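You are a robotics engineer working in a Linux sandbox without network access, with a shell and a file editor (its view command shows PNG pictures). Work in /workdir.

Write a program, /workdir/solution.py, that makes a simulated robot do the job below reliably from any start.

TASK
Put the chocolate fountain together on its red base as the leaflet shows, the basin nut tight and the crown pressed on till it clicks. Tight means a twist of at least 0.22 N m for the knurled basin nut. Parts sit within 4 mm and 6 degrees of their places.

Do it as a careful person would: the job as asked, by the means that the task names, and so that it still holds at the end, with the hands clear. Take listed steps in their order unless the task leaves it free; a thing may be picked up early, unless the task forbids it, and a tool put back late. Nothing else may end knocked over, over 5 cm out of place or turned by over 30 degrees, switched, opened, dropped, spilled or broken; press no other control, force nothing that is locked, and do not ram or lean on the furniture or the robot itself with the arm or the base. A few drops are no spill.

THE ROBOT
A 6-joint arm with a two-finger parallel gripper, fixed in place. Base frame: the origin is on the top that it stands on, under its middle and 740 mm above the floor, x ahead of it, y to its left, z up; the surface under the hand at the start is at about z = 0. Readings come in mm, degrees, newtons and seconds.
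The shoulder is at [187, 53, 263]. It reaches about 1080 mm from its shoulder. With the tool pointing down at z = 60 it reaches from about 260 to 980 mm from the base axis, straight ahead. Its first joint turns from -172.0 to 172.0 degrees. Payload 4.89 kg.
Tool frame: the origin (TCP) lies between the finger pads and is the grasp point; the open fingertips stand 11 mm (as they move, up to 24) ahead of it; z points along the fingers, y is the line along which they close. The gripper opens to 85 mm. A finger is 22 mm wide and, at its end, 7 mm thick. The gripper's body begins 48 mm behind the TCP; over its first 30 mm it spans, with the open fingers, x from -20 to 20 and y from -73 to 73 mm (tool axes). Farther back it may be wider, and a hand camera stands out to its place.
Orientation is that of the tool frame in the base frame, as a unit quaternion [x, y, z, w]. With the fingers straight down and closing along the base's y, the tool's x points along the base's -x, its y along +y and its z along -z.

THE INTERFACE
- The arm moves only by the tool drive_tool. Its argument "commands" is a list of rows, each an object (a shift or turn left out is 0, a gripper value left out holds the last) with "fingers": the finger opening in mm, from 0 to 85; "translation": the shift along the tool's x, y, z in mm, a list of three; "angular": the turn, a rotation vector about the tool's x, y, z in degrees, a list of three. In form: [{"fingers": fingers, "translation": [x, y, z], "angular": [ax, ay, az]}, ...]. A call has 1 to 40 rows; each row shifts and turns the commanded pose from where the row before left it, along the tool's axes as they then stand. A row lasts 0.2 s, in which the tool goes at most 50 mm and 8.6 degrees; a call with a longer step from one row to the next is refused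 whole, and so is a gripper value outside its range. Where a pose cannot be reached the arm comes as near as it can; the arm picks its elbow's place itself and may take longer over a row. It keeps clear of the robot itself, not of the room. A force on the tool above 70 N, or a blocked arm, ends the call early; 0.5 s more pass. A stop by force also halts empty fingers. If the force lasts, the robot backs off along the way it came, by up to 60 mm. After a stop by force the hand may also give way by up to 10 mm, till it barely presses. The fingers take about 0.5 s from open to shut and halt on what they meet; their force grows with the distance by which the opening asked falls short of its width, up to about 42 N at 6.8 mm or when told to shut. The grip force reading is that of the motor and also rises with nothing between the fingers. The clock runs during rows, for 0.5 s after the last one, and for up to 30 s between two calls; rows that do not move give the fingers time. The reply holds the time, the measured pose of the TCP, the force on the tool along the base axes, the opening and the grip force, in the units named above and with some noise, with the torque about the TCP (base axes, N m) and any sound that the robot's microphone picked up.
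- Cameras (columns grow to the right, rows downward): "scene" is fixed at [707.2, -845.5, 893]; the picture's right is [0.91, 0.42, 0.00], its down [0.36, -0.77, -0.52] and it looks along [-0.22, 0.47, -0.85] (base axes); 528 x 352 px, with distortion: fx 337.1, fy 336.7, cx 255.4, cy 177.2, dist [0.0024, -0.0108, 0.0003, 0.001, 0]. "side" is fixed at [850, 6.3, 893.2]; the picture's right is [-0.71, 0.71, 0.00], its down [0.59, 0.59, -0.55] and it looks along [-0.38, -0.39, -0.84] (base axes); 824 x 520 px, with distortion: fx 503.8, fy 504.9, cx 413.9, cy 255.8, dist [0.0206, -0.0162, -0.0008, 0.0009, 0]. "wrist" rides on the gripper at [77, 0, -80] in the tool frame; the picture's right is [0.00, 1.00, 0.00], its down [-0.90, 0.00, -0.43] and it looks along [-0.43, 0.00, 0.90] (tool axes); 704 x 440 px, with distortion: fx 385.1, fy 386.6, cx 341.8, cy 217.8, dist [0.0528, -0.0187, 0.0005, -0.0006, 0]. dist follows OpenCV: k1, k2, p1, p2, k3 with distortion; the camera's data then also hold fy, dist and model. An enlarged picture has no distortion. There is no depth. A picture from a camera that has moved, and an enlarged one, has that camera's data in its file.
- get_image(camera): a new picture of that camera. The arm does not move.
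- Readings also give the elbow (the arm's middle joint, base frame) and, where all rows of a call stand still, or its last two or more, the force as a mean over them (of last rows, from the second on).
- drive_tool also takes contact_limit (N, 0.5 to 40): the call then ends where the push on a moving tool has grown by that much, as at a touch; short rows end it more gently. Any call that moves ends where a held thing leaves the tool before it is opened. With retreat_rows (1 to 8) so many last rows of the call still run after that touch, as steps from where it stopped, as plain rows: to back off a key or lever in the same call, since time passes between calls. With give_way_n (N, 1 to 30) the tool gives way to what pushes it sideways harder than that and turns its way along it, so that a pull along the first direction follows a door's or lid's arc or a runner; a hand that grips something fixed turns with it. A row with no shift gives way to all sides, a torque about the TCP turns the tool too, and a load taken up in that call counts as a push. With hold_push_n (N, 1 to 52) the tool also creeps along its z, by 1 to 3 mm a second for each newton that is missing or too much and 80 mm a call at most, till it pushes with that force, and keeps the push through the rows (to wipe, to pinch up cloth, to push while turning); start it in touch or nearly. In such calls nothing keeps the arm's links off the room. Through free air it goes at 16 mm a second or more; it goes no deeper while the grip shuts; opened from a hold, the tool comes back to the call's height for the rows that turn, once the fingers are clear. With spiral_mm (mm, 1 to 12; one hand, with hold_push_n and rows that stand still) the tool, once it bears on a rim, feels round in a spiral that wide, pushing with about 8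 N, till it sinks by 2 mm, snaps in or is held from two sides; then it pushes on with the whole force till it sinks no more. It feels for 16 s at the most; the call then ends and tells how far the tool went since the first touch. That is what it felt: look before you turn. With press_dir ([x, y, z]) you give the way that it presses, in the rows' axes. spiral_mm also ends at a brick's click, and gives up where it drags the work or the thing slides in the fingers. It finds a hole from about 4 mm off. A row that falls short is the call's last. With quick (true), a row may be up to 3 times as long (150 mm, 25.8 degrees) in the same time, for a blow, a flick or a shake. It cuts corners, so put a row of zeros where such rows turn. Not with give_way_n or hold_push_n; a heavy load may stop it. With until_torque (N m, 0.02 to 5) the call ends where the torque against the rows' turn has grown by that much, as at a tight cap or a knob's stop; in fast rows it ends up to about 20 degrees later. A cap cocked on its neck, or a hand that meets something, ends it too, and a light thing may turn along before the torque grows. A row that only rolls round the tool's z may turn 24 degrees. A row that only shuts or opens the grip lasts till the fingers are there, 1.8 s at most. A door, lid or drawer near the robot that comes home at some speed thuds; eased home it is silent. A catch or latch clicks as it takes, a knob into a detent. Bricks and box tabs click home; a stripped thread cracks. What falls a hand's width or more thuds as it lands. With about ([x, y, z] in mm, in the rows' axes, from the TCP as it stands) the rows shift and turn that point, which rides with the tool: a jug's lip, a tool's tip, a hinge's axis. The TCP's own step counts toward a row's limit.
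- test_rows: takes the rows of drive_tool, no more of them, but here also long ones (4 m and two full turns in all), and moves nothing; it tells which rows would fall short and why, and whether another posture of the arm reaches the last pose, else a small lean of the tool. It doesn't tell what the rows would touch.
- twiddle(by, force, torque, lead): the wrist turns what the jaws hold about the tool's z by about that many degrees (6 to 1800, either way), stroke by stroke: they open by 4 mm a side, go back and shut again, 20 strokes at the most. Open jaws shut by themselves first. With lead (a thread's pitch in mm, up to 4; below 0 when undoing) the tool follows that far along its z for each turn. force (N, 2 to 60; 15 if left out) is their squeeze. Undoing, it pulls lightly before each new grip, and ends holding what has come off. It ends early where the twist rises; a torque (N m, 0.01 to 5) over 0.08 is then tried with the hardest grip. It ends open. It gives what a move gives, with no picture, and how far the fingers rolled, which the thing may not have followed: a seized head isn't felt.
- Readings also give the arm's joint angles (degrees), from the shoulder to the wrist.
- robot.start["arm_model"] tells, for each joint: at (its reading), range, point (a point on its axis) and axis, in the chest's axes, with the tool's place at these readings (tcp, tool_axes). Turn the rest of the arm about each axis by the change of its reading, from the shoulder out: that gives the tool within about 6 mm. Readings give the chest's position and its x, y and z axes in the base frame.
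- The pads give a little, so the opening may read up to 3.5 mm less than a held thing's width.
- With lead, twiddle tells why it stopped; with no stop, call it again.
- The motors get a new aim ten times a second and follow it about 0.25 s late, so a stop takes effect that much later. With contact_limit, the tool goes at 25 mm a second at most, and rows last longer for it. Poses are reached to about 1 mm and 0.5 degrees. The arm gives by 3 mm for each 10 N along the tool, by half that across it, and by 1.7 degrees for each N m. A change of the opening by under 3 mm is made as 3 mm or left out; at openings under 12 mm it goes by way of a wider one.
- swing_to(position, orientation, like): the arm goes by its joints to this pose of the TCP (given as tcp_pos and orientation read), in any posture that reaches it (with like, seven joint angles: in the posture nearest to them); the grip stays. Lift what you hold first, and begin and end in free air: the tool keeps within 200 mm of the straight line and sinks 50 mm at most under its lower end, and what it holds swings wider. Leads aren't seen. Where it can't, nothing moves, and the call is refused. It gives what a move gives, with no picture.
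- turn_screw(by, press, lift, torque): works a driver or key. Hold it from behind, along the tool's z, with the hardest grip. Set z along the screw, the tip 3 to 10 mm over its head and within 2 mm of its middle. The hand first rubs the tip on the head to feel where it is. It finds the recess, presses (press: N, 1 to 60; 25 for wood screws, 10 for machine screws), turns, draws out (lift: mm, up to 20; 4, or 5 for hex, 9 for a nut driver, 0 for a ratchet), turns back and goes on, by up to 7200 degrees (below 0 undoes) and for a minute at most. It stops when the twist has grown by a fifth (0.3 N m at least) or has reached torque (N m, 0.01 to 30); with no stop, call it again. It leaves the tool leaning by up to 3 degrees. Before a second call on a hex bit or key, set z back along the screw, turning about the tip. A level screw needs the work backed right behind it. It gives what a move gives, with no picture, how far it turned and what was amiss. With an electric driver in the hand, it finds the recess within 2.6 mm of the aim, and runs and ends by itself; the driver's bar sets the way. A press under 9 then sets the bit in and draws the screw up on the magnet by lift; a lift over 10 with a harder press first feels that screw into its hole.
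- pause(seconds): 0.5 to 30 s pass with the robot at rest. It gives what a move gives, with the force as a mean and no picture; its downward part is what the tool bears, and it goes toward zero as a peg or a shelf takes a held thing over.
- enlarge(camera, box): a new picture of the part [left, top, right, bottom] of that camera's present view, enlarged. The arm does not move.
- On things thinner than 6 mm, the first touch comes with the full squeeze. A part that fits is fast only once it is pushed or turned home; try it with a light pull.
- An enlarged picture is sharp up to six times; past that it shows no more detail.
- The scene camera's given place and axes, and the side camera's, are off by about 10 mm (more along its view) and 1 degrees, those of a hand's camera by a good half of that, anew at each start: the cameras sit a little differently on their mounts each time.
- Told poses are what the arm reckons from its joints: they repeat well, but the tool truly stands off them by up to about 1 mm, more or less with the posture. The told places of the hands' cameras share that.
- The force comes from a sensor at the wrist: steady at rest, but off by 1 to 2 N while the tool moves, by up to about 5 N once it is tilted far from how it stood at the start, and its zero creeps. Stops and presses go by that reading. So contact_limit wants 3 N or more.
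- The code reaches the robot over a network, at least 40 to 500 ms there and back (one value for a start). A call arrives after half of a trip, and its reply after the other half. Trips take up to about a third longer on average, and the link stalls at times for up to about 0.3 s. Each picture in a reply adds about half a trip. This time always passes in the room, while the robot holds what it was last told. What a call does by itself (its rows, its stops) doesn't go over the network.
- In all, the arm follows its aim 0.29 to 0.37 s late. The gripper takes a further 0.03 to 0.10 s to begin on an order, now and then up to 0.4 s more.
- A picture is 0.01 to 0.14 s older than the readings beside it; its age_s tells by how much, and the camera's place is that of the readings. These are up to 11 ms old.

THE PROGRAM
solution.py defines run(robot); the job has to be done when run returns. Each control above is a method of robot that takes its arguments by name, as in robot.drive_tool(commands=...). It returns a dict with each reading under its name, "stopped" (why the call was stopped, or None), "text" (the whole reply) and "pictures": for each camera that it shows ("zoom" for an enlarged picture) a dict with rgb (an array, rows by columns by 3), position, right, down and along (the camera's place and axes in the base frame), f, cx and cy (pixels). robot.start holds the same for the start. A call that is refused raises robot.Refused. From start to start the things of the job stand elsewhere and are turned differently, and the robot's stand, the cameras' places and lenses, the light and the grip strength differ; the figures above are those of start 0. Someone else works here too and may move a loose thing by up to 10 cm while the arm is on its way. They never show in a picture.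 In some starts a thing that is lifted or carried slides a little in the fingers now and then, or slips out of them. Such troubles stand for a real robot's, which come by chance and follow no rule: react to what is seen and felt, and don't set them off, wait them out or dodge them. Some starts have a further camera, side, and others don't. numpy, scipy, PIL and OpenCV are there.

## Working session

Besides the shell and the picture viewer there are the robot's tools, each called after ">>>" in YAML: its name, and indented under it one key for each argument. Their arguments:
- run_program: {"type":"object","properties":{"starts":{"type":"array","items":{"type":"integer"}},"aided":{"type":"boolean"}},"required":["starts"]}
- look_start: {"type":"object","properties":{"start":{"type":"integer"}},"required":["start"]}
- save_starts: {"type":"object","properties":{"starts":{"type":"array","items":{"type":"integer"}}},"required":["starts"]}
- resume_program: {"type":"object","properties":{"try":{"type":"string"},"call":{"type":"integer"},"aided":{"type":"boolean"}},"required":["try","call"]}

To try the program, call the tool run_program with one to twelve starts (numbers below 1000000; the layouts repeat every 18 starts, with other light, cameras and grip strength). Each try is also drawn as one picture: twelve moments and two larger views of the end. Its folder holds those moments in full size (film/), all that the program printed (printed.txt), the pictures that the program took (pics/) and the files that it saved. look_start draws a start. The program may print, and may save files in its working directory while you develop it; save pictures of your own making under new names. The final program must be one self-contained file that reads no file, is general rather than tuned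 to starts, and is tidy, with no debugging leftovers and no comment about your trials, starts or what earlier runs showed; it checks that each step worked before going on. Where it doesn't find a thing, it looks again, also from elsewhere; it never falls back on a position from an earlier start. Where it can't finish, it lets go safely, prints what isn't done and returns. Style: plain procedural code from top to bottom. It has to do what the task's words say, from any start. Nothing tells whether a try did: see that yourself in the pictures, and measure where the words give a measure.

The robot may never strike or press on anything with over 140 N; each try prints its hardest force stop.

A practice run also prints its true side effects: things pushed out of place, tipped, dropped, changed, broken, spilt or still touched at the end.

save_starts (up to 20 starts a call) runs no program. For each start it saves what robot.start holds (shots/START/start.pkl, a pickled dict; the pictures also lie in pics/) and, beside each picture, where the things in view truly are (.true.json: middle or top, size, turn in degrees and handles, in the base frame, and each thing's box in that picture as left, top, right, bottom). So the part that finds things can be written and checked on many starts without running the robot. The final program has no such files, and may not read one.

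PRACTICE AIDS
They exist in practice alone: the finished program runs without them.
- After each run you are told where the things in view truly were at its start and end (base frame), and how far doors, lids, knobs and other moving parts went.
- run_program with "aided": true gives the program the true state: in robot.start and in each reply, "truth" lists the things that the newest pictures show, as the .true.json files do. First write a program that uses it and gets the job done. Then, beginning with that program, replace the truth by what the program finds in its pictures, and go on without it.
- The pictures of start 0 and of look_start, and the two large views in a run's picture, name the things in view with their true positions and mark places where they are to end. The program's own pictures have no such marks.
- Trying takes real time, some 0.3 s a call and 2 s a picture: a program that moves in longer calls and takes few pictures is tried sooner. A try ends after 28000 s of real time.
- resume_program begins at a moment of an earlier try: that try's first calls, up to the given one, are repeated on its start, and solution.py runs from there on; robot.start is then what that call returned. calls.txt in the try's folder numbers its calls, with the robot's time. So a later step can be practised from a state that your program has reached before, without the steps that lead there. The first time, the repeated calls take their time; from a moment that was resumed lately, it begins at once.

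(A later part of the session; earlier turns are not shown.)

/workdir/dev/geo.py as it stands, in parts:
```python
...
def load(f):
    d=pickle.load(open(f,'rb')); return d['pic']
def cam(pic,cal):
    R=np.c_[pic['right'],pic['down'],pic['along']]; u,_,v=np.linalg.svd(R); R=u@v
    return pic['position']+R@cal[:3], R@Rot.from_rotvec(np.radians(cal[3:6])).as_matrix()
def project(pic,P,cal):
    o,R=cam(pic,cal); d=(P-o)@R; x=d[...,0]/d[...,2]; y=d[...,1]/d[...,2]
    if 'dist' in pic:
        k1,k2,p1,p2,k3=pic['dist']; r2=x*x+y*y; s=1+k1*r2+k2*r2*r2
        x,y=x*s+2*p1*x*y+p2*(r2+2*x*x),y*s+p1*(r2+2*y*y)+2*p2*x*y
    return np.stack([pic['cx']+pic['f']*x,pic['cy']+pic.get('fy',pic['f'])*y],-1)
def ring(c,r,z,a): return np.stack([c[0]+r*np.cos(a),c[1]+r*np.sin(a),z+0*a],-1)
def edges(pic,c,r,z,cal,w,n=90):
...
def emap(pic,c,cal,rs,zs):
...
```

```bash
cd /workdir/dev; cat > g2.py <<'E'
from geo import *
from scipy.ndimage import maximum_filter
cal,C=pickle.load(open('cal0.pkl','rb'))
D='/workdir/runs/003_start0/'; D2='/workdir/runs/004_start0/'
import os
ext=dict(base=(70,0,98),basin=(88,2,42),nut=(23,2,24),large=(64,2,37),medium=(52,2,37),small=(40,2,37),crown=(28,2,28),tower=(28,2,142),auger=(12,2,118))
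for k,(R,z0,z1) in ext.items():
    pics=[load(f) for f in glob.glob(D+k+'_*_z.pkl')]+[load(D2+k+'.pkl')]
    if k=='base': pics.append(load(D2+'stud.pkl'))
    rs=np.arange(3,R,.2); zs=np.arange(z0,z1,.25)
    c=C[k].copy()
    if k in('medium','small','tower','auger'):
        best=[]
        zz={'tower':139,'auger':114}.get(k,34)
        for dx in np.arange(-1,1.01,.25):
            for dy in np.arange(-2,.01,.25):
                best.append((sum(emap(p,c+[dx,dy],cal,rs[rs<30],np.arange(zz-.5,zz+.6,.5)) for p in pics[:-1]).max(),dx,dy))
        c+=max(best)[1:]; C[k]=c
    E=sum(emap(p,c,cal,rs,zs) for p in pics)/len(pics)
    m=(E==maximum_filter(E,(9,5)))
    ii=np.argwhere(m); ii=ii[np.argsort(-E[m])][:14]
    print(k,np.round(c,1),' '.join(f'({rs[j]:.1f},{zs[i]:.1f}:{E[i,j]:.2f})' for i,j in ii))
pickle.dump((cal,C),open('cal1.pkl','wb'))
E
python3 g2.py
```

```text
base [ 423.1 -400.3] (3.4,94.5:0.68) (14.0,81.8:0.67) (14.2,61.8:0.62) (4.4,59.2:0.60) (4.8,61.5:0.59) (3.6,57.5:0.59) (4.6,57.2:0.59) (58.0,60.5:0.58) (14.2,63.8:0.57) (3.4,65.2:0.57) (4.6,63.5:0.57) (3.4,63.8:0.56) (10.2,70.2:0.55) (10.2,71.5:0.55)
basin [ 517.7 -664. ] (14.4,9.0:0.82) (85.4,38.2:0.72) (84.8,40.0:0.70) (58.0,9.0:0.66) (13.8,5.5:0.60) (3.0,35.0:0.38) (3.0,37.0:0.38) (8.8,20.8:0.37) (3.0,32.2:0.36) (61.6,6.8:0.34) (3.8,30.0:0.33) (7.2,23.2:0.32) (84.0,27.0:0.30) (5.2,27.0:0.30)
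nut [ 393.7 -570.2] (14.4,21.5:0.66) (20.4,21.2:0.62) (14.2,5.0:0.40) (20.8,5.0:0.33) (20.4,2.8:0.29) (21.6,7.8:0.29) (10.8,11.8:0.28) (11.4,13.5:0.27) (22.6,16.5:0.27) (18.0,14.5:0.27) (15.8,18.2:0.27) (12.4,15.5:0.26) (9.4,8.8:0.25) (19.6,11.5:0.25)
large [398.1 -68.2] (22.4,34.2:0.81) (25.6,34.2:0.67) (61.8,6.2:0.61) (22.2,18.5:0.57) (21.4,20.5:0.56) (23.4,16.0:0.53) (26.0,22.8:0.47) (19.2,24.2:0.47) (26.8,26.2:0.44) (24.6,29.8:0.44) (27.8,23.8:0.42) (25.4,20.2:0.41) (17.4,18.8:0.40) (20.0,17.2:0.39)
medium [ 530.2 -185.5] (19.2,34.5:0.76) (22.6,34.5:0.60) (19.0,18.8:0.51) (19.6,18.0:0.51) (49.8,5.5:0.41) (22.8,22.5:0.41) (6.6,26.2:0.40) (14.6,21.2:0.40) (23.6,32.0:0.38) (12.2,15.0:0.37) (8.4,25.2:0.37) (13.2,30.2:0.36) (16.4,17.8:0.36) (21.4,30.8:0.36)
small [516.  -28.5] (16.4,33.8:0.80) (32.8,15.2:0.69) (19.2,21.2:0.50) (19.6,33.8:0.48) (16.0,20.0:0.46) (3.2,2.0:0.40) (17.4,16.5:0.39) (3.0,27.0:0.39) (3.0,12.8:0.37) (14.8,22.2:0.37) (20.6,26.2:0.37) (38.4,3.8:0.37) (10.4,30.0:0.35) (16.4,7.5:0.35)
crown [ 412.7 -205.9] (11.8,15.5:0.71) (26.0,24.8:0.71) (24.0,24.8:0.66) (17.0,15.0:0.64) (24.6,27.0:0.55) (25.4,22.5:0.43) (8.6,21.5:0.39) (19.0,11.0:0.39) (13.0,18.5:0.38) (14.6,6.5:0.38) (10.0,9.5:0.37) (16.8,5.0:0.37) (18.4,2.0:0.37) (16.4,2.8:0.36)
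tower [ 380.5 -734.5] (11.4,139.8:0.88) (15.0,139.5:0.70) (15.8,138.2:0.63) (25.6,46.8:0.58) (22.0,79.5:0.55) (19.0,109.5:0.55) (3.0,74.0:0.52) (19.0,82.5:0.51) (22.2,50.2:0.50) (14.4,108.5:0.49) (7.0,138.8:0.47) (13.4,136.5:0.46) (8.8,138.0:0.46) (5.4,138.8:0.46)
auger [ 380.  -649.2] (4.4,114.2:0.66) (9.6,20.5:0.52) (9.6,4.8:0.49) (10.4,23.8:0.46) (8.6,16.5:0.42) (4.8,98.5:0.41) (10.8,38.2:0.41) (10.8,42.5:0.40) (9.8,14.2:0.40) (10.6,36.2:0.40) (10.6,40.2:0.40) (10.6,95.8:0.39) (10.2,10.8:0.39) (10.8,9.5:0.38)
```

```bash
cd /workdir/dev; cat > g3.py <<'E'
from geo import *
cal,C=pickle.load(open('cal1.pkl','rb'))
D='/workdir/runs/003_start0/'; D2='/workdir/runs/004_start0/'
circ=[['base',58,60],['base',14,82],['basin',14.4,9],['basin',58,9],['nut',14.4,21],['nut',20.4,21],['large',22.4,34],['large',25.5,34],['large',61.8,6],['medium',19.3,34],['medium',22.5,34],['medium',49.8,6],['small',16.4,34],['small',19.5,34],['small',32.8,15],
['crown',11.8,15.3],['crown',17,15.2],['crown',24,25],['crown',26,25],['tower',11.4,139.3],['tower',15,139.3],['tower',25.5,46.5],['tower',22,79.3],['tower',19,109.3],['auger',4.4,114],['basin',85,38.5]]
names=list(C)
pics={k:[load(f) for f in glob.glob(D+k+'_*_z.pkl')]+[load(D2+k+'.pkl')] for k in C}
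pics['base'].append(load(D2+'stud.pkl'))
for p in pics.values():
    for q in p: q['off']=np.zeros(2)
allp=[q for k in names for q in pics[k]]
for w in [6,4,3,2,2]:
    obs=[]
    for j,(k,r,z) in enumerate(circ):
        for p in pics[k]:
            a,uv,nn=edges(p,C[k]+p['off'],r,z,cal,w)
            if k=='tower' and z<130:
                d=p['position'][:2]-C[k]; m=np.cos(a-np.arctan2(d[1],d[0]))>0; a,uv,nn=a[m],uv[m],nn[m]
            obs.append((j,p,[i for i,q in enumerate(allp) if q is p][0],a,uv,nn))
    n1=6+2*len(names); n2=n1+2*len(circ)
    def res(x):
        out=[]
        for j,p,i,a,uv,nn in obs:
            k=names.index(circ[j][0]); q=x[n1+2*j:n1+2*j+2]
            out.append(((project(p,ring(x[6+2*k:8+2*k]+x[n2+2*i:n2+2*i+2],q[0],q[1],a),x[:6])-uv)*nn).sum(1))
        out.append(np.repeat(x[n2:]*1.0,8))
        out.append(np.repeat([x[n1+2*j+1]-z for j,z in [(0,60),(4,21),(6,34),(9,34),(12,34),(17,25),(19,139)]],20))
        return np.concatenate(out)
    x0=np.r_[cal,np.concatenate([C[k] for k in names]),np.concatenate([c[1:] for c in circ]),np.concatenate([q['off'] for q in allp])]
    s=least_squares(res,x0,loss='cauchy',f_scale=w/4,max_nfev=8); x=s.x; cal=x[:6]
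    for i,k in enumerate(names): C[k]=x[6+2*i:8+2*i]
    for j in range(len(circ)): circ[j][1:]=x[n1+2*j:n1+2*j+2]
    for i,q in enumerate(allp): q['off']=x[n2+2*i:n2+2*i+2]
print(np.round(cal,2),np.median(abs(s.fun)))
for k in names: print(k,np.round(C[k],2),[(round(float(r),2),round(float(z),2)) for n,r,z in circ if n==k],[list(np.round(q['off'],2)) for q in pics[k]].__repr__().replace('np.float64',''))
pickle.dump((cal,C,{k:pics[k][-1]['off'] for k in names}),open('cal2.pkl','wb'))
# profile views: rectify on the vertical plane through the axis
out=[]
for k,R,z0,z1,sc,pi in [('base',75,-5,100,5,-2),('tower',35,0,145,5,-1),('auger',20,0,120,6,-1),('basin',95,0,50,5,-1),('large',66,0,40,7,-1),('crown',32,0,30,10,-1),('small',42,0,40,8,-1)]:
    p=pics[k][pi]; c=C[k]+p['off']; d=c-p['position'][:2]; d/=np.linalg.norm(d); e=np.array([d[1],-d[0]])
    r,z=np.meshgrid(np.arange(-R,R,1/sc),np.arange(z1,z0,-1/sc))
    uv=project(p,np.stack([c[0]+r*e[0],c[1]+r*e[1],z],-1),cal).astype(np.float32)
    im=cv2.remap(p['rgb'],uv[...,0],uv[...,1],2)[:,:,::-1].copy()
    for zz in range(0,z1,10): cv2.line(im,(0,int((z1-zz)*sc)),(im.shape[1],int((z1-zz)*sc)),(0,255,0),1); cv2.putText(im,str(zz),(0,int((z1-zz)*sc)),0,.4,(0,255,255))
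    for rr in range(-R//10*10,R,10): cv2.line(im,(int((R+rr)*sc),0),(int((R+rr)*sc),im.shape[0]),(0,255,0) if rr else (0,0,255),1)
    out.append(im)
can=np.zeros((1130,1650,3),np.uint8)
for im,(y,x) in zip(out,[(0,0),(0,760),(0,1120),(560,-1),(830,0),(830,940),(0,0)][:6]):
    if x<0: im=cv2.resize(im,None,fx=.78,fy=.78); x=0
    can[y:y+im.shape[0],x:x+im.shape[1]]=im
cv2.imwrite('../pics/a.png',can)
E
time python3 g3.py
```

```text
[-4.88 -0.32  4.16  0.07  0.54 -0.43] 0.12945068482930255
base [ 422.98 -400.35] [(57.86, 60.26), (13.98, 81.26)] [[(-0.52), (-0.4)], [(0.73), (0.69)], [(-0.38), (0.39)], [(0.18), (-0.02)], [(0.1), (-0.3)]]
basin [ 517.16 -663.54] [(14.47, 8.86), (57.87, 8.88), (84.84, 39.83)] [[(-0.18), (-0.99)], [(-0.04), (0.17)], [(0.25), (0.05)]]
nut [ 393.57 -569.94] [(14.46, 21.45), (20.24, 21.44)] [[(-0.25), (0.13)], [(0.58), (0.14)], [(-0.05), (-0.58)]]
large [397.61 -68.47] [(22.42, 33.95), (25.55, 33.93), (61.83, 5.92)] [[(0.51), (-0.2)], [(-0.09), (0.24)], [(-0.18), (-0.02)]]
medium [ 529.84 -185.44] [(19.44, 34.14), (22.56, 34.11), (49.86, 6.03)] [[(0.03), (-0.19)], [(-0.03), (0.19)]]
small [515.66 -28.7 ] [(16.49, 33.78), (19.6, 33.78), (32.81, 15.31)] [[(0.27), (0.09)], [(-0.27), (-0.09)]]
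crown [ 412.3  -205.54] [(11.89, 14.99), (16.97, 14.98), (23.9, 25.0), (26.01, 24.98)] [[(0.37), (0.19)], [(-0.17), (-0.34)], [(-0.09), (0.07)]]
tower [ 380.62 -734.03] [(11.34, 139.75), (14.97, 139.76), (25.45, 46.91), (21.94, 79.84), (18.94, 109.78)] [[(0.41), (0.14)], [(-0.5), (-0.04)], [(0.0), (-0.09)]]
auger [ 380.43 -648.71] [(4.42, 114.38)] [[(0.28), (0.05)], [(-0.8), (-0.01)], [(0.01), (-0.03)]]
real	0m25.732s
user	0m28.950s
sys	0m0.700s
```

View /workdir/pics/a.png

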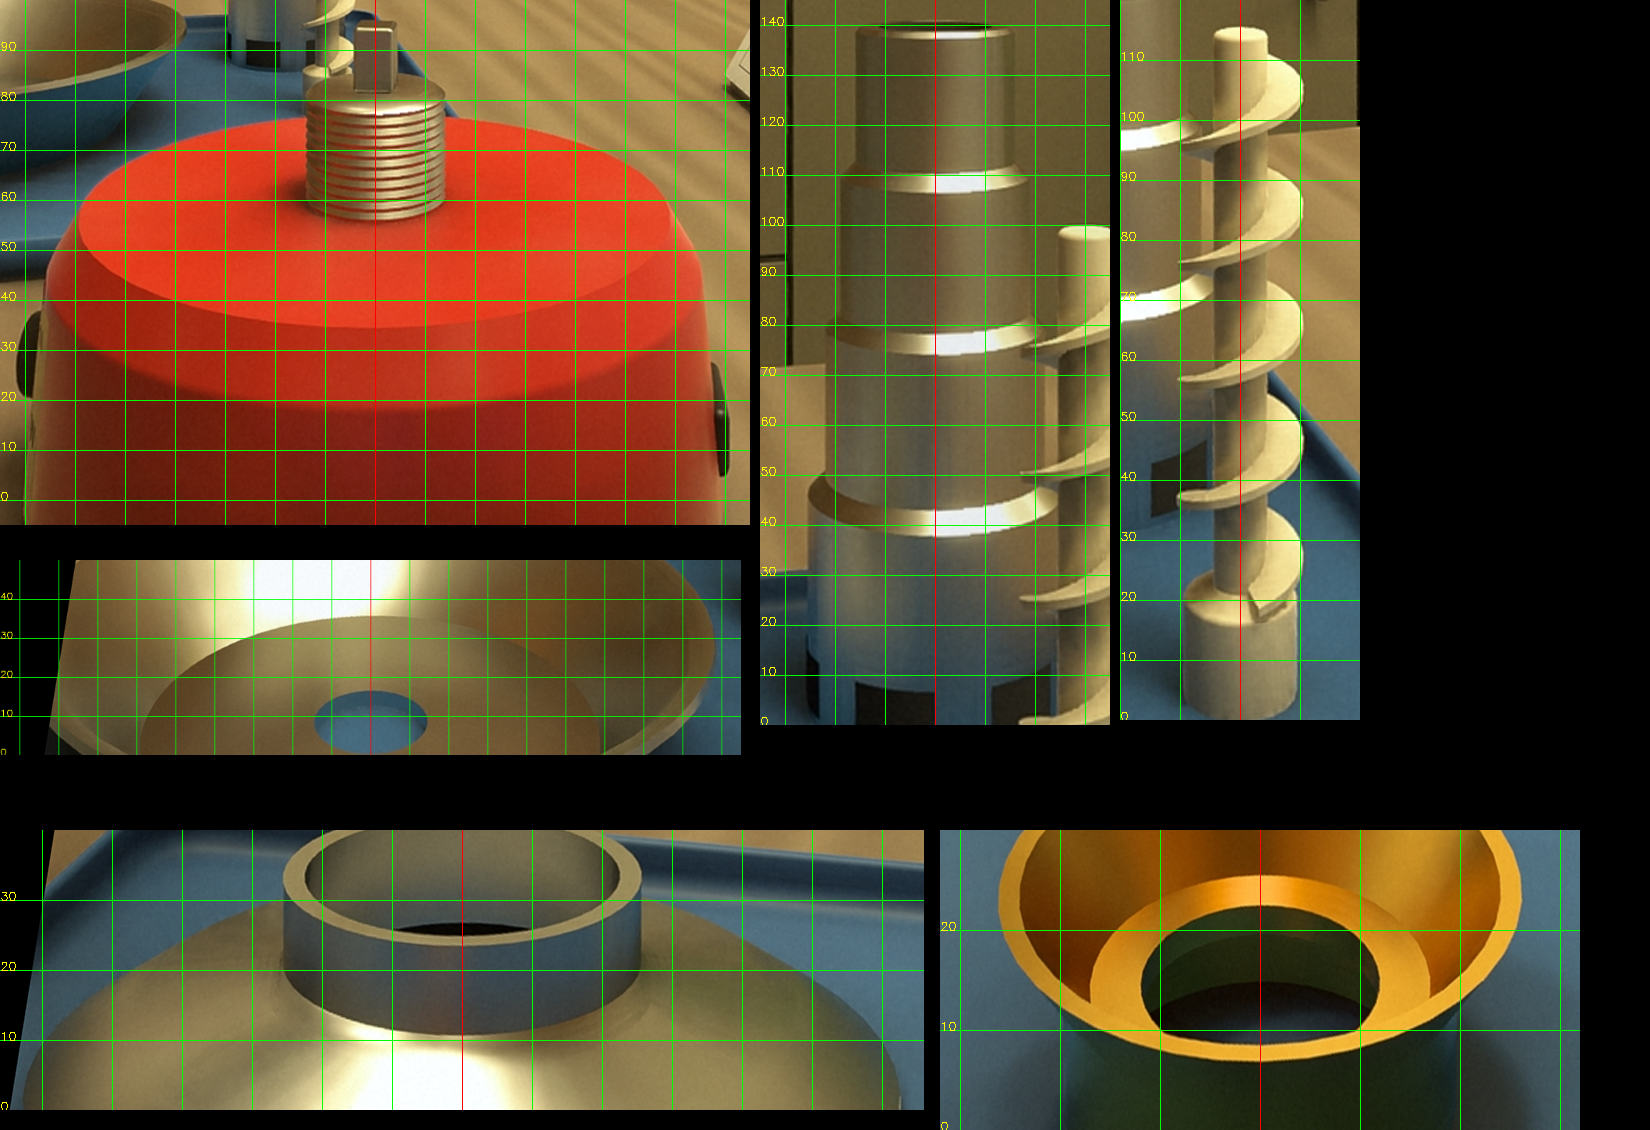

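```bash
cd /workdir/dev; cat > core.py <<'E'
import numpy as np, cv2, pickle, time
from scipy.spatial.transform import Rotation as Rot
from scipy.optimize import least_squares
UP=np.array([0.,0,1])
def tier(hole,skirt,knee): return [(hole,30),(hole+3,30),(hole+3,18),knee,(skirt,0),(skirt-2,0),(hole,14)]
OUTLINE={
 'base':[(0,0),(68,0),(65,48),(58,60),(14,60),(14,81.5),(4.5,81.5),(4.5,95),(0,95)],
 'basin':[(14.5,0),(61,0),(85,34),(85,35),(82,35),(58,5),(14.5,5)],
 'nut':[(14.5,0),(21,0),(21,16),(20.3,17),(14.5,17)],
 'auger':[(0,0),(9.5,0),(9.5,16),(4.5,17),(4.5,110),(0,110)],
 'tower':[(22,0),(25.5,0),(25.5,42.5),(22,46),(22,75.3),(19,78.3),(19,105.3),(16,108.3),(16,134),(15,135),(11.4,135),(11.4,40),(22,20)],
 'large':tier(22.5,62,(61.9,2)),'medium':tier(19.5,50,(49.9,2)),'small':tier(16.5,38,(32.8,11.4)),
 'crown':[(16.3,0),(19,0),(19,10),(26,21),(24,21),(17,11),(12,11),(12,8),(16.3,8)]}
RINGS={
 'base':[(58,60),(14,81.3)],
 'basin':[(14.5,5),(58,5),(85,35)],
 'nut':[(14.5,17),(20.3,17)],
 'auger':[(4.4,110),(9.5,16),(9.5,0.3)],
 'tower':[(11.4,135),(15,135),(25.5,42.4),(22,75.3),(19,105.3)],
 'large':[(22.5,30),(25.5,30),(61.9,2)],'medium':[(19.5,30),(22.5,30),(49.9,2)],'small':[(16.5,30),(19.5,30),(32.8,11.4)],
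 'crown':[(11.95,11),(17,11),(23.95,21),(26,21)]}
S={'cal':np.zeros(6)}
def unit(v): return v/np.linalg.norm(v,axis=-1,keepdims=True)
def frame(p=(0,0,0),R=None):
    T=np.eye(4); T[:3,3]=p
    if R is not None: T[:3,:3]=R
    return T
def turn(v): return Rot.from_rotvec(np.radians(v)).as_matrix()
def apply(T,p): return np.asarray(p)@T[:3,:3].T+T[:3,3]
inv=np.linalg.inv
def tilt(T): return np.degrees(np.arccos(np.clip(T[2,2],-1,1)))
def make_view(pic,wrist=True):
    told=frame(pic['position'],Rot.from_matrix(np.c_[pic['right'],pic['down'],pic['along']]).as_matrix())
    rgb=pic['rgb']; img=cv2.GaussianBlur(np.sqrt(rgb.astype(np.float32)),(0,0),1.0)
    return dict(told=told,rgb=rgb,img=img,f=pic['f'],c=np.array([pic['cx'],pic['cy']]),wrist=wrist,tool=S.get('tool'),gap=S.get('gap',85))
def camera(view,cal=None):
    cal=S['cal'] if cal is None else cal
    return view['told']@frame(cal[:3],turn(cal[3:])) if view['wrist'] else view['told']
def project(view,pts,cal=None):
    q=apply(inv(camera(view,cal)),pts)
    return view['c']+view['f']*q[...,:2]/q[...,2:]
def ray_to(view,uv,z):
    cam=camera(view); d=cam[:3,:3]@np.r_[(np.asarray(uv)-view['c'])/view['f'],1]
    return cam[:3,3]+d*(z-cam[2,3])/d[2]
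def circle(r,z,n):
    a=np.linspace(0,2*np.pi,n,endpoint=False)
    return np.c_[r*np.cos(a),r*np.sin(a),z+0*a],np.c_[-np.sin(a),np.cos(a),0*a]
HEL=dict(r=10.5,z0=18.5,pitch=19.5,turns=4.5,phase=0.0)
def flight(n):
    a=np.linspace(0,2*np.pi*HEL['turns'],n); r=HEL['r']; k=HEL['pitch']/2/np.pi; b=a+HEL['phase']
    return np.c_[r*np.cos(b),r*np.sin(b),HEL['z0']+k*a],unit(np.c_[-r*np.sin(b),r*np.cos(b),k+0*a])
def model(name,n=72):
    f=[circle(r,z,n if r>10 else n//3) for r,z in RINGS[name]]
    if name=='auger': f.append(flight(3*n))
    return np.vstack([a for a,b in f]),np.vstack([b for a,b in f])
def solid_mask(name,grow):
    key=('mask',name,grow)
    if key not in S:
        m=np.zeros((600,400),np.uint8)
        o=np.array(OUTLINE[name],float)
        if name=='auger' and grow>0: o=np.array([(0,0),(10.5,0),(10.5,110),(0,110)],float)
        cv2.fillPoly(m,[np.round((o+[0,5])*4).astype(np.int32)],1)
        k=np.ones((2*abs(grow)+1,)*2,np.uint8)
        S[key]=(cv2.dilate(m,k) if grow>0 else cv2.erode(m,k))>0
    return S[key]
def inside(name,pose,q,grow):
    l=apply(inv(pose),q)
    r=np.clip(np.hypot(l[...,0],l[...,1])*4+.5,0,399).astype(int); z=np.clip((l[...,2]+5)*4+.5,0,599).astype(int)
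    return solid_mask(name,grow)[z,r]
def visible(view,name,pose,pts,others=()):
    w=apply(pose,pts); eye=camera(view)[:3,3]
    q=w[:,None]+unit(eye-w)[:,None]*np.r_[np.arange(1.5,40,.75),np.arange(40,220,2.)][None,:,None]
    q=q[:,:max(4,np.searchsorted(np.r_[np.arange(1.5,40,.75),np.arange(40,220,2.)],np.linalg.norm(eye-w,axis=1).min()))]
    hit=inside(name,pose,q,-1)
    for n,p in others: hit|=inside(n,p,q,3)
    if view['wrist'] and view['tool'] is not None:
        t=apply(inv(view['tool']),q); x,y,z=abs(t[...,0]),abs(t[...,1])-view['gap']/2,t[...,2]
        hit|=(y>-1)&(((x<13)&(y<10)&(z<26))|((x<21)&(y<35)&(z<-5)))
    uv=project(view,w); h,wd=view['rgb'].shape[:2]
    return ~hit.any(1)&(uv[:,0]>3)&(uv[:,0]<wd-4)&(uv[:,1]>3)&(uv[:,1]<h-4)
def find_edges(view,pose,pts,tans,reach):
    uv=project(view,apply(pose,pts)); t=unit(project(view,apply(pose,pts+.1*tans))-uv); n=np.c_[t[:,1],-t[:,0]]
    s=np.arange(-reach-1,reach+1.01,.5); q=(uv[:,None]+s[None,:,None]*n[:,None]).astype(np.float32)
    prof=sum(cv2.remap(view['img'],(q+k*t[:,None]).astype(np.float32),None,cv2.INTER_LINEAR,borderMode=cv2.BORDER_REPLICATE) for k in(-1.5,0,1.5))/3
    g=np.linalg.norm(prof[:,2:]-prof[:,:-2],axis=-1); s=s[1:-1]
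    peak=(g[:,1:-1]>=g[:,2:])&(g[:,1:-1]>g[:,:-2])&(g[:,1:-1]>.15)
    i=1+np.argmax(peak*g[:,1:-1]/(g[:,1:-1]+.6)*np.exp(-.5*(s[1:-1]/reach)**2),1); k=np.arange(len(i))
    off=s[i]+.25*(g[k,i-1]-g[k,i+1])/np.minimum(g[k,i-1]-2*g[k,i]+g[k,i+1],-1e-6)
    return peak.any(1),uv+off[:,None]*n,n
def nudged(pose,x,pivot=0):
    T=pose.copy(); T[:3,:3]=turn(x[3:6])@pose[:3,:3]
    T[:3,3]+=x[:3]+pivot*(pose[:3,2]-T[:3,2]); return T
def px_per_mm(view,pose): return view['f']/np.linalg.norm(apply(pose,[0,0,20])-camera(view)[:3,3])
def fit(name,pose,views,slack,others=(),reaches=(1.5,.8,.4,.25)):
    pts,tans=model(name); slack=np.maximum(slack,1e-4); x=np.zeros(6); top=RINGS[name][0][1]
    for reach in reaches:
        now=nudged(pose,x,top); obs=[]; total=0
        for v in views:
            m=visible(v,name,now,pts,others); total+=m.sum()
            if m.sum()<5: continue
            px=max(2,reach*px_per_mm(v,now)); ok,uv,n=find_edges(v,now,pts[m],tans[m],px)
            obs.append((v,pts[m][ok],uv[ok],n[ok],px))
        if sum(len(o[1]) for o in obs)<15: return pose,0.
        def miss(x):
            T=nudged(pose,x,top)
            return np.concatenate([((project(v,apply(T,p))-uv)*n).sum(1)/px*3 for v,p,uv,n,px in obs])
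        for _ in range(4):
            e=miss(x); J=np.stack([(miss(x+d)-e)/.01 for d in .01*np.eye(6)],1); w=1/(1+e*e)**2
            x=x-np.linalg.solve(J.T@(w[:,None]*J)+np.diag(4/slack**2),J.T@(w*e)+4*x/slack**2)
    return nudged(pose,x,top),float((abs(miss(x))<1.2).sum()/max(total,60))
def overlay(view,items,fn):
    im=view['rgb'][:,:,::-1].copy()
    for name,pose in items:
        p,t=model(name); m=visible(view,name,pose,p,[i for i in items if i[0]!=name])
        for u in project(view,apply(pose,p[m])): cv2.circle(im,(int(u[0]*16),int(u[1]*16)),16,(0,255,0),-1,cv2.LINE_AA,4)
    cv2.imwrite(fn,im)
def calibrate(name,pose,views):
    pts,tans=model(name,120); x=np.r_[S['cal'],0,0]
    for reach in (6,4,2.5,1.5,.8,.5):
        S['cal']=x[:6]; now=frame(np.r_[x[6:],0])@pose; obs=[]
        for v in views:
            m=visible(v,name,now,pts); px=max(2,reach*px_per_mm(v,now)); ok,uv,n=find_edges(v,now,pts[m],tans[m],px)
            obs.append((v,apply(pose,pts[m][ok]),uv[ok],n[ok],px))
        def miss(x): return np.concatenate([((project(v,p+np.r_[x[6:],0],x[:6])-uv)*n).sum(1)/px*3 for v,p,uv,n,px in obs]+[x[:6]/[5,5,5,.5,.5,.5]])
        s=least_squares(miss,x,loss='cauchy'); x=s.x
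    S['cal']=x[:6]
    return frame(np.r_[x[6:],0])@pose,np.mean(abs(s.fun)<1.2)
E
cat > g4.py <<'E'
from core import *
import glob
cal,C,off=pickle.load(open('cal2.pkl','rb')); S['cal']=cal
D='/workdir/runs/003_start0/'; D2='/workdir/runs/004_start0/'
def L(f): return make_view(pickle.load(open(f,'rb'))['pic'])
vs=[L(f) for f in glob.glob(D+'auger_*_z.pkl')]+[L(D2+'auger.pkl')]
pose=frame(np.r_[C['auger'],4],turn([0,0,86]))
best=[]
for ph in range(0,360,20):
    HEL['phase']=np.radians(ph)
    T,q=fit('auger',pose,vs[2:],[.5,.5,.1,.01,.01,20]); best.append((q,ph,np.degrees(np.arctan2(T[1,0],T[0,0]))-86))
print(sorted(best)[-4:])
q,ph,d=max(best); HEL['phase']=np.radians(ph+d)
poses=[fit('auger',pose,[v],[.5,.5,.01,.01,.01,.01])[0] for v in vs]
for it in range(4):
    obs=[]
    for v,T in zip(vs,poses):
        p,t=flight(300); m=visible(v,'auger',T,p); ok,uv,n=find_edges(v,T,p[m],t[m],4); obs.append((v,T,np.where(m)[0][ok],uv[ok],n[ok]))
    def res(x):
        HEL.update(r=x[0],z0=x[1],pitch=x[2]); p,t=flight(300)
        return np.concatenate([((project(v,apply(T,p[i]))-uv)*n).sum(1) for v,T,i,uv,n in obs])
    s=least_squares(res,[HEL['r'],HEL['z0'],HEL['pitch']],loss='cauchy'); res(s.x); print(HEL,np.median(abs(s.fun)))
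    poses=[fit('auger',T,[v],[.5,.5,.01,.01,.01,.01])[0] for v,T in zip(vs,poses)]
for i,(v,T) in enumerate(zip(vs,poses)): overlay(v,[('auger',T)],f'/tmp/o{i}.png')
cv2.imwrite('../pics/a.png',np.hstack([cv2.resize(cv2.imread(f'/tmp/o{i}.png')[:440,a:a+220],None,fx=1.7,fy=1.7) for i,a in enumerate([240,240,20])]))
E
time python3 g4.py
```

```text
[(0.5583333333333333, 0, np.float64(6.100573372822581)), (0.5625, 20, np.float64(-13.65457020398705)), (0.7283950617283951, 320, np.float64(19.198290356145364)), (0.7295081967213115, 340, np.float64(-0.7489917376383346))]
{'r': np.float64(10.523557597449555), 'z0': np.float64(18.522654881283643), 'pitch': np.float64(19.48545156631718), 'turns': 4.5, 'phase': np.float64(5.921047084888698)} 0.2264130419505866
{'r': np.float64(10.52899185516622), 'z0': np.float64(18.4934605096859), 'pitch': np.float64(19.48682867523791), 'turns': 4.5, 'phase': np.float64(5.921047084888698)} 0.23740715597351292
{'r': np.float64(10.531155990040174), 'z0': np.float64(18.46172609574414), 'pitch': np.float64(19.489252666433533), 'turns': 4.5, 'phase': np.float64(5.921047084888698)} 0.2479757046681722
{'r': np.float64(10.532798423129242), 'z0': np.float64(18.425898748455324), 'pitch': np.float64(19.493228017421224), 'turns': 4.5, 'phase': np.float64(5.921047084888698)} 0.2443514797654266
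real	0m1.720s
user	0m1.441s
sys	0m0.164s
```

View /workdir/pics/a.png

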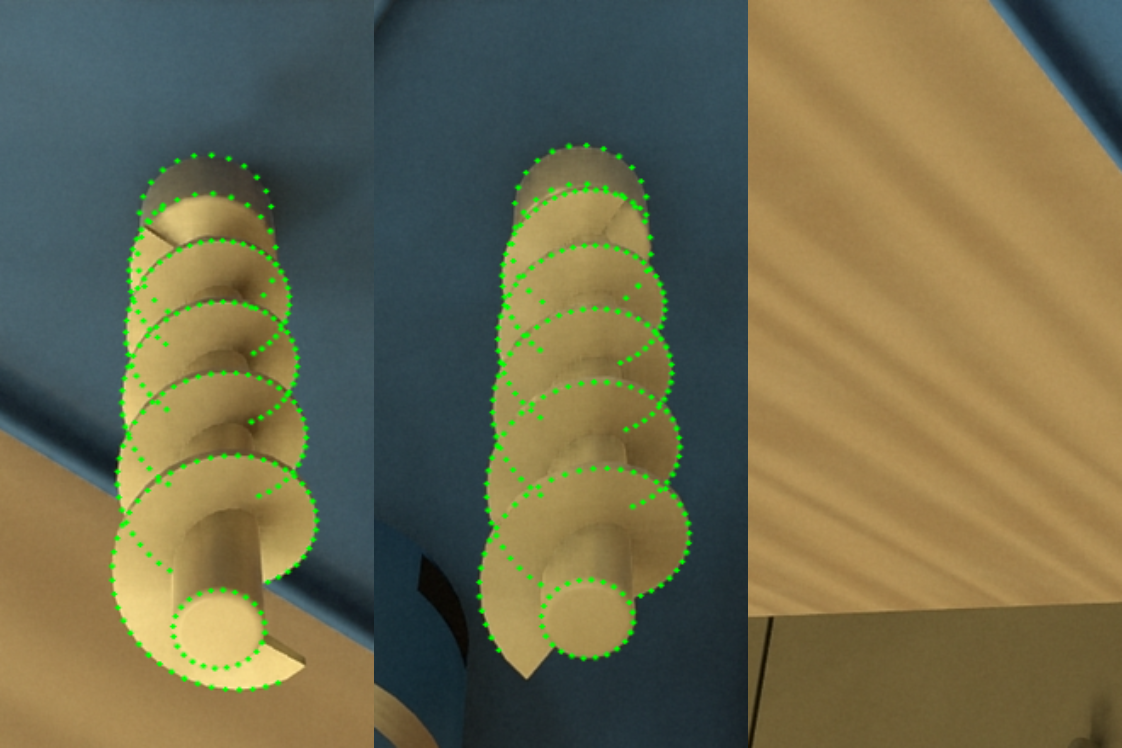

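```bash
cd /workdir/dev; sed -i "s/HEL=dict(.*/HEL=dict(r=10.5,z0=19.55,pitch=19.5,turns=4.5,phase=0.0)/; s/'auger':\[(0,0),(9.5,0),(9.5,16),(4.5,17),(4.5,110),(0,110)\]/'auger':[(0,0),(9.5,0),(9.5,92),(4.5,98),(4.5,110),(0,110)]/" core.py
cat > mot.py <<'E'
KNOWN=('stopped','text','time_s','tcp_pos','orientation','contact_force','ft_torque','finger_gap','finger_force','joint angles','elbow','chest position','chest axes','truth','pictures',"joints allow a turn about the tool's z of")
def note(r):
    if 'tcp_pos' in r:
        S['tool']=frame(r['tcp_pos'],Rot.from_quat(r['orientation']).as_matrix()); S['r']=r; S['gap']=r['finger_gap']
        ex={k:v for k,v in r.items() if k not in KNOWN}
        if ex or r['stopped']: print('   >>',r['stopped'],ex)
    for t in r.get('truth',[]): S.setdefault('T',{})[t['name']]=t
    return r
def brief(tag=''):
    r=S['r']; print(tag,'t',r['time_s'],'p',r['tcp_pos'],'F',r['contact_force'],'M',r['ft_torque'],'gap',r['finger_gap'],r['finger_force'])
def down(yaw,pitch=0): return turn([0,0,yaw])@np.diag([-1.,1,-1])@turn([0,pitch,0])
def rows_between(A,B,step=45,rot=8):
    rv=Rot.from_matrix(A[:3,:3].T@B[:3,:3]).as_rotvec(degrees=True); d=B[:3,3]-A[:3,3]
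    n=max(1,int(np.ceil(max(np.linalg.norm(d)/step,np.linalg.norm(rv)/rot))))
    return [{'translation':((A[:3,:3]@turn(rv*i/n)).T@d/n).tolist(),'angular':(rv/n).tolist()} for i in range(n)]
def drive(rows,**kw):
    for i in range(0,len(rows),40):
        r=note(S['robot'].drive_tool(commands=rows[i:i+40],**kw))
        if r['stopped']: break
    return r
def go(T,step=45,rot=8,still=0,**kw): return drive(rows_between(S['tool'],T,step,rot)+[{}]*still,**kw)
def shift(d,**kw): return go(frame(d)@S['tool'],**kw)
def grip(w,n=1): return drive([{'fingers':w}]+[{}]*n)
def truth(n):
    return [t for k,t in S['T'].items() if n in k and 'tray' not in k and (n!='basin' or 'nut' not in k)][0]
def tpose(n):
    t=truth(n); return frame(t['centre'][:2]+[t['foot_top_z'][0]],turn([0,0,t['yaw']]))
def cam_at(target,dist,yaw,pitch=0):
    R=down(yaw,pitch)
    return frame(np.array(target)-R@(np.array([77,0,-80])+dist*np.array([-.429,0,.903])),R)
def look(pts=None,tag=None,margin=8):
    box=[0,0,704,440]
    if pts is not None:
        v=dict(S['wide'],told=S['tool']@S['mount']); uv=project(v,pts); lo,hi=uv.min(0)-margin,uv.max(0)+margin
        h=min(220,max(37,(hi[1]-lo[1])/2,(hi[0]-lo[0])/3.2)); half=np.array([1.6*h,h]); mid=np.clip((lo+hi)/2,half,[704,440]-half)
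        box=np.r_[mid-half,mid+half].tolist()
    r=note(S['robot'].enlarge(camera='wrist',box=box)); v=make_view(r['pictures']['zoom'])
    if tag: pickle.dump({k:x for k,x in v.items() if k!='img'},open(tag+'.pkl','wb'))
    return v
def corners(name,pose): return apply(pose,np.vstack([circle(r,z,12)[0] for r,z in OUTLINE[name]]))
def show(T): return f'{np.round(T[:3,3],2)} ax {np.round(np.degrees(T[:2,2]),2)} yaw {np.degrees(np.arctan2(T[1,0],T[0,0])):.1f}'
def begin(robot):
    S['robot']=robot; note(robot.start)
    note(robot.pause(seconds=.5)); r=note(robot.get_image(camera='wrist'))
    S['wide']=make_view(r['pictures']['wrist']); S['mount']=inv(S['tool'])@S['wide']['told']
    note(robot.get_image(camera='scene'))
def travel(T,z=260):
    shift([0,0,max(0,z-S['tool'][2,3])]); go(frame([0,0,max(0,z-T[2,3])])@T); go(T)
def measure(name,pose,slack=(5,5,1,.1,.1,.01),others=(),tag=None,reaches=(3,1.5,.8,.4,.25)):
    v=look(corners(name,pose),tag); T,q=fit(name,pose,[v],np.array(slack),others,reaches)
    print(tag,name,show(T),'q',round(q,2))
    if tag: overlay(v,[(name,T)]+list(others),tag+'.png')
    return T
E
cat > e1.py <<'E'
def run(robot):
    begin(robot)
    base=tpose('base'); vs=[]
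    for yaw,d in [(-150,230),(-60,300),(30,230),(-60,190)]:
        go(cam_at(apply(base,[0,0,60]),d,yaw)); vs.append(look(corners('base',base),f'cal{len(vs)}'))
    base,q=calibrate('base',base,vs); print(np.round(S['cal'],2),show(base),q)
    for v in vs: T,q=fit('base',base,[v],np.array([5,5,5,2,2,.01])); print(show(T),q)
    T0=S['tool']
    for d in [[.3,0,0],[.3,0,0],[0,.3,0],[0,-.6,0],[-1,0,0],[0,0,0],[0,0,0],[0,0,-.5],[10,0,0],[-10,0,0],[0,0,-10],[0,0,10]]:
        a=S['tool'][:3,3]; shift(d); b=S['tool'][:3,3]; print(d,np.round(b-a,2),S['r']['orientation'],end=' ')
        note(robot.pause(seconds=.5)); print(np.round(S['tool'][:3,3]-a,2))
    basin=tpose('basin')
    travel(cam_at(apply(basin,[0,0,20]),260,0)); basin=measure('basin',basin,tag='basin0')
    al=np.radians(37); u=np.array([np.cos(1.2),np.sin(1.2),0]); z=-(np.sin(al)*u+np.cos(al)*UP); y=-(np.cos(al)*u-np.sin(al)*UP); R=np.c_[np.cross(y,z),y,z]; print(R)
    G=frame(basin[:3,3]+83.5*u+35*UP-3*z,R)
    grip(26)
    go(G@frame([0,0,-120])); go(G@frame([0,0,-40])); basin=measure('basin',basin,tag='basin1')
    G=frame(basin[:3,3]+83.5*u+35*UP-3*z,R)
    go(G,step=10,contact_limit=8); brief('at'); grip(0,3); brief('shut')
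    measure('basin',basin,(5,5,5,3,3,.01),tag='basin2'); H=inv(S['tool'])@basin
    shift([0,0,30],step=10,still=3); brief('lifted'); H=inv(S['tool'])@measure('basin',S['tool']@H,(5,5,5,5,5,.01),tag='basin3',reaches=(6,3,1.5,.8,.4,.25)); print(show(H))
    shift([0,0,110])
    want=frame(np.r_[base[:2,3],125]); cur=S['tool']@H; ax=np.cross(cur[:3,2],UP); want[:3,:3]=turn(np.degrees(ax))@cur[:3,:3]
    go(want@inv(H),step=25,still=2); brief('over')
    H=inv(S['tool'])@measure('basin',S['tool']@H,(5,5,5,5,5,.01),tag='basin4'); print(show(H))
    r=note(robot.enlarge(camera='scene',box=[180,110,290,210]))
E
cat core.py mot.py e1.py > ../solution.py
```

```text
(no output)
```

>>> run_program:
  starts: [0]
  aided: true

```text
start 0: the program ran to its end; ended at 76 s after 52 calls; force stops 0; side effects: none; picture: runs/005_start0/film.png
truly, at the start (base frame, mm): fountain base middle [423.0, -399.0, 48.0], turned 68.0 degrees; fountain basin middle [518.0, -663.0, 22.0], turned 86.0 degrees; fountain auger middle [381.0, -648.0, 59.0], turned 86.0 degrees; fountain tower middle [381.0, -734.0, 72.0], turned 86.0 degrees; large fountain tier middle [398.0, -67.0, 19.0], turned 91.0 degrees; medium fountain tier middle [530.0, -184.0, 19.0], turned 91.0 degrees; small fountain tier middle [516.0, -27.0, 19.0], turned -79.0 degrees; knurled basin nut middle [394.0, -569.0, 13.0], turned 86.0 degrees; fountain crown middle [413.0, -205.0, 15.0], turned -68.0 degrees; chocolate fountain leaflet middle [156.0, -430.0, 133.0], turned 79.0 degrees; tier draining tray middle [459.0, -121.0, 6.0], turned 91.0 degrees; basin draining tray middle [478.0, -660.0, 7.0], turned 86.0 degrees
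truly, at the end (base frame, mm): fountain base middle [423.0, -399.0, 48.0], turned 68.0 degrees; fountain basin middle [518.0, -663.0, 22.0], turned 86.0 degrees; fountain auger middle [381.0, -648.0, 59.0], turned 86.0 degrees; fountain tower middle [381.0, -734.0, 72.0], turned 86.0 degrees; large fountain tier middle [398.0, -67.0, 19.0], turned 91.0 degrees; medium fountain tier middle [530.0, -184.0, 19.0], turned 91.0 degrees; small fountain tier middle [516.0, -27.0, 19.0], turned -79.0 degrees; knurled basin nut middle [394.0, -569.0, 13.0], turned 86.0 degrees; fountain crown middle [413.0, -205.0, 15.0], turned -68.0 degrees; tier draining tray middle [459.0, -121.0, 6.0], turned 91.0 degrees; chocolate fountain leaflet middle [156.0, -430.0, 133.0], turned 79.0 degrees
e {'mean force': [0.12, -0.24, -0.3]}
[0, 0, 0] [0. 0. 0.] [0.499, 0.866, 0.002, -0.001]    >> None {'mean force': [0.15, -0.25, -0.32]}
[0. 0. 0.]
   >> None {'mean force': [0.14, -0.22, -0.31]}
[0, 0, 0] [0. 0. 0.] [0.499, 0.866, 0.002, -0.001]    >> None {'mean force': [0.14, -0.24, -0.35]}
[0. 0. 0.]
[0, 0, -0.5] [0. 0. 0.] [0.499, 0.866, 0.002, -0.001]    >> None {'mean force': [0.15, -0.25, -0.34]}
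[0. 0. 0.]
[10, 0, 0] [ 9.8  0.8 -0.1] [0.499, 0.866, 0.001, -0.002]    >> None {'mean force': [0.09, -0.09, 0.04]}
[9.6 0.7 0. ]
[-10, 0, 0] [-9.4 -1.  -0.1] [0.498, 0.867, 0.002, -0.001]    >> None {'mean force': [0.3, -0.32, 0.07]}
[-9.4 -0.9 -0.2]
[0, 0, -10] [ -0.4   0.4 -10.3] [0.499, 0.867, 0.002, -0.001]    >> None {'mean force': [0.49, -0.19, 0.39]}
[ -0.3   0.1 -10.3]
[0, 0, 10] [0.1 0.  9.8] [0.499, 0.867, 0.002, -0.001]    >> None {'mean force': [0.01, -0.27, -0.63]}
[0.1 0.1 9.6]
basin0 basin [ 517.49 -663.7     3.61] ax [0.03 0.  ] yaw 86.0 q 0.83
[[ 0.93203909 -0.28939177 -0.21807234]
 [-0.36235775 -0.74435951 -0.56091512]
 [ 0.          0.60181502 -0.79863551]]
   >> None {'mean force': [0.27, -0.23, 0.41]}
   >> None {'out of reach, approached as far as the arm can': 'row 17 (row 17: joint 6 at its end (1 is at the shoulder); short by 7.0 mm and 8.0 degrees)'}
   >> None {'out of reach, approached as far as the arm can': 'row 1 (row 1: joint 6 at its end (1 is at the shoulder); short by 18.0 mm and 8.0 degrees)'}
basin1 basin [ 517.34 -664.12    4.23] ax [ 0.02 -0.  ] yaw 86.0 q 0.8
   >> None {'out of reach, approached as far as the arm can': 'row 1 (row 1: joint 6 at its end (1 is at the shoulder); short by 7.0 mm and 2.0 degrees)'}
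at t 64.1 p [559.3, -544.2, 142.4] F [1.7, -1.0, 1.3] M [0.2, 0.11, -0.18] gap 25.6 0.2
   >> None {'mean force': [1.53, -0.52, 0.94]}
shut t 66.0 p [559.3, -544.2, 142.4] F [1.3, -0.4, 0.8] M [0.1, 0.08, -0.12] gap 0.0 33.8
basin2 basin [ 517.85 -663.86    4.73] ax [-0.33 -0.1 ] yaw 86.0 q 0.84
   >> None {'mean force': [1.34, -0.48, 0.65]}
lifted t 68.7 p [559.3, -544.1, 172.4] F [1.3, -0.4, 0.4] M [0.05, 0.12, -0.16] gap 0.0 33.8
basin3 basin [ 518.21 -664.98   35.95] ax [-1.78  0.53] yaw 86.0 q 0.13
[ 46.64  10.87 180.62] ax [ 7.46 31.83] yaw -145.1
   >> None {'mean force': [1.26, -0.47, 0.8]}
over t 74.5 p [467.3, -280.7, 261.9] F [1.5, -1.0, 0.9] M [0.16, 0.11, -0.19] gap 0.0 33.5
basin4 basin [ 422.2  -398.98  124.87] ax [ 1.72 -0.72] yaw 86.0 q 0.14
[ 45.97   9.75 180.53] ax [ 8.98 30.94] yaw -145.3
```

```bash
cd /workdir; grep -v '^   >> None {.mean' runs/005_start0/printed.txt | cut -c1-150| head -36 | sed 's/>> None {.mean.*//'; python3 -c "
import pickle
for s in (0,13,14,15):
    d=pickle.load(open(f'shots/{s}/start.pkl','rb')); print(d['arm_model']['range'],d['chest position'],d['chest axes'],d['arm_model']['point'][0])"
```

```text
   >> None {'arm_model': {'at': [-67.49, -3.51, 0.0, 118.47, 115.06, 90.1, -67.44], 'range': [[-170.0, 170.0], [-95.0, 112.0], [0.0, 0.0], [2.0, 164.0
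[-4.5  -0.    3.98  0.03  0.53 -0.3 ] [ 423.03 -400.22    0.  ] ax [0. 0.] yaw 68.0 0.9196919691969196
[ 4.2286e+02 -4.0055e+02 -7.0000e-02] ax [0.2  0.27] yaw 68.0 0.9027777777777778
[ 4.2314e+02 -4.0057e+02 -2.5000e-01] ax [-0.09  0.24] yaw 68.0 0.9236111111111112
[ 4.2326e+02 -4.0010e+02 -3.4000e-01] ax [-0.06  0.02] yaw 68.0 0.9027777777777778
[ 4.2308e+02 -4.0045e+02  4.0000e-02] ax [-0.05  0.16] yaw 68.0 0.8263888888888888
[0.3, 0, 0] [-0.2 -0.2  0.2] [0.499, 0.866, 0.002, -0.001]    
[-0.2 -0.2  0.2]
[0.3, 0, 0] [ 0.9  0.2 -0.1] [0.499, 0.866, 0.002, -0.001]    
[ 0.9  0.2 -0.1]
[0, 0.3, 0] [0. 0. 0.] [0.499, 0.866, 0.002, -0.001]    
[0. 0. 0.]
[0, -0.6, 0] [0. 0. 0.] [0.499, 0.866, 0.002, -0.001]    
[0. 0. 0.]
[-1, 0, 0] [-1.   0.   0.1] [0.499, 0.866, 0.002, -0.001]    
[-1.   0.   0.1]
[0, 0, 0] [0. 0. 0.] [0.499, 0.866, 0.002, -0.001]    
[0. 0. 0.]
[0, 0, 0] [0. 0. 0.] [0.499, 0.866, 0.002, -0.001]    
[0. 0. 0.]
[0, 0, -0.5] [0. 0. 0.] [0.499, 0.866, 0.002, -0.001]    
[0. 0. 0.]
[10, 0, 0] [ 9.8  0.8 -0.1] [0.499, 0.866, 0.001, -0.002]    
[9.6 0.7 0. ]
[-10, 0, 0] [-9.4 -1.  -0.1] [0.498, 0.867, 0.002, -0.001]    
[-9.4 -0.9 -0.2]
[0, 0, -10] [ -0.4   0.4 -10.3] [0.499, 0.867, 0.002, -0.001]    
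[ -0.3   0.1 -10.3]
[0, 0, 10] [0.1 0.  9.8] [0.499, 0.867, 0.002, -0.001]    
[0.1 0.1 9.6]
basin0 basin [ 517.49 -663.7     3.61] ax [0.03 0.  ] yaw 86.0 q 0.83
[[ 0.93203909 -0.28939177 -0.21807234]
 [-0.36235775 -0.74435951 -0.56091512]
 [ 0.          0.60181502 -0.79863551]]
   >> None {'out of reach, approached as far as the arm can': 'row 17 (row 17: joint 6 at its end (1 is at the shoulder); short by 7.0 mm and 8.0 degr
   >> None {'out of reach, approached as far as the arm can': 'row 1 (row 1: joint 6 at its end (1 is at the shoulder); short by 18.0 mm and 8.0 degre
[[-170.0, 170.0], [-95.0, 112.0], [0.0, 0.0], [2.0, 164.0], [-66.0, 273.0], [-170.0, 170.0], [-175.0, 175.0]] [0.1, 0.0, 263.0] [[1.0, -0.0002, 0.0], [0.0002, 1.0, 0.0], [0.0, 0.0, 1.0]] [60.0, 0.0, 0.0]
[[-170.0, 170.0], [-95.0, 112.0], [0.0, 0.0], [2.0, 164.0], [-66.0, 273.0], [-170.0, 170.0], [-175.0, 175.0]] [0.0, 0.1, 263.0] [[1.0, 0.0, 0.0], [0.0, 1.0, 0.0], [0.0, 0.0, 1.0]] [60.0, 0.0, 0.0]
[[-170.0, 170.0], [-95.0, 112.0], [0.0, 0.0], [2.0, 164.0], [-66.0, 273.0], [-170.0, 170.0], [-175.0, 175.0]] [-0.0, 0.1, 262.9] [[1.0, 0.0, 0.0], [0.0, 1.0, 0.0], [0.0, 0.0, 1.0]] [60.0, 0.0, 0.0]
[[-170.0, 170.0], [-95.0, 112.0], [0.0, 0.0], [2.0, 164.0], [-66.0, 273.0], [-170.0, 170.0], [-175.0, 175.0]] [-0.1, -0.1, 262.9] [[1.0, 0.0002, 0.0], [-0.0002, 1.0, 0.0], [0.0, 0.0, 1.0]] [60.0, 0.0, 0.0]
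```

```bash
cd /workdir/dev; sed -i "s/^KNOWN=('stopped',/KNOWN=('arm_model','mean force','stopped',/" mot.py
cat > e2.py <<'E'
def run(robot):
    begin(robot)
    go(frame([520,-330,200],down(-40)))
    note(robot.enlarge(camera='side',box=[300,60,560,260]));note(robot.enlarge(camera='scene',box=[190,40,350,190]))
    rng=np.random.default_rng(0); np.set_printoptions(precision=1,suppress=True,linewidth=200)
    def rw(d): return {'translation':(S['tool'][:3,:3].T@np.array(d,float)).tolist()}
    def test(name,f,n=10):
        E=[]
        for i in range(n):
            a=S['tool'][:3,3]; rows,d,kw=f(i); drive(rows,**kw); E.append(S['tool'][:3,3]-a-d)
        E=np.array(E); print(name,'rms',np.round(np.sqrt((E**2).mean(0)),2).tolist()); print('  x',E[:,0],'y',E[:,1],'z',E[:,2])
    def f(i): d=np.array([.3,0,0]); return [rw(d)],d,{}
    test('0.3x',f)
    def f(i): d=np.array([0,.7,0])*(-1)**(i//5); return [rw(d)],d,{}
    test('0.7y',f)
    def f(i): d=np.array([0,0,-2.]); return [rw(d)],d,{}
    test('-2z',f)
    def f(i): d=np.array([0,0,4.])*(-1)**i; return [rw(d/4)]*4,d,{}
    test('+-4z slow',f)
    def f(i): d=np.r_[rng.uniform(-.6,.6,2),0]; return [rw(d+[0,0,3]),rw([0,0,-3]),{}],d,{}
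    test('hop',f)
    def f(i): d=np.array([0,0,20.])*(-1)**i; return [rw(d/10)]*10,d,dict(contact_limit=5)
    test('+-20z limit',f)
    def f(i): d=np.array([30.,20,0])*(-1)**i; return [rw(d/3)]*3+[{}]*3,d,{}
    test('+-30 still',f)
    def f(i): d=np.r_[rng.uniform(-3,3,2),0]; return [rw(d)],d,{}
    test('rand3',f)
    go(frame([520,-330,200],down(50)))
    note(robot.enlarge(camera='side',box=[300,60,560,260]));note(robot.enlarge(camera='scene',box=[190,40,350,190]))
E
cat core.py mot.py e2.py > ../solution.py
```

```text
(no output)
```

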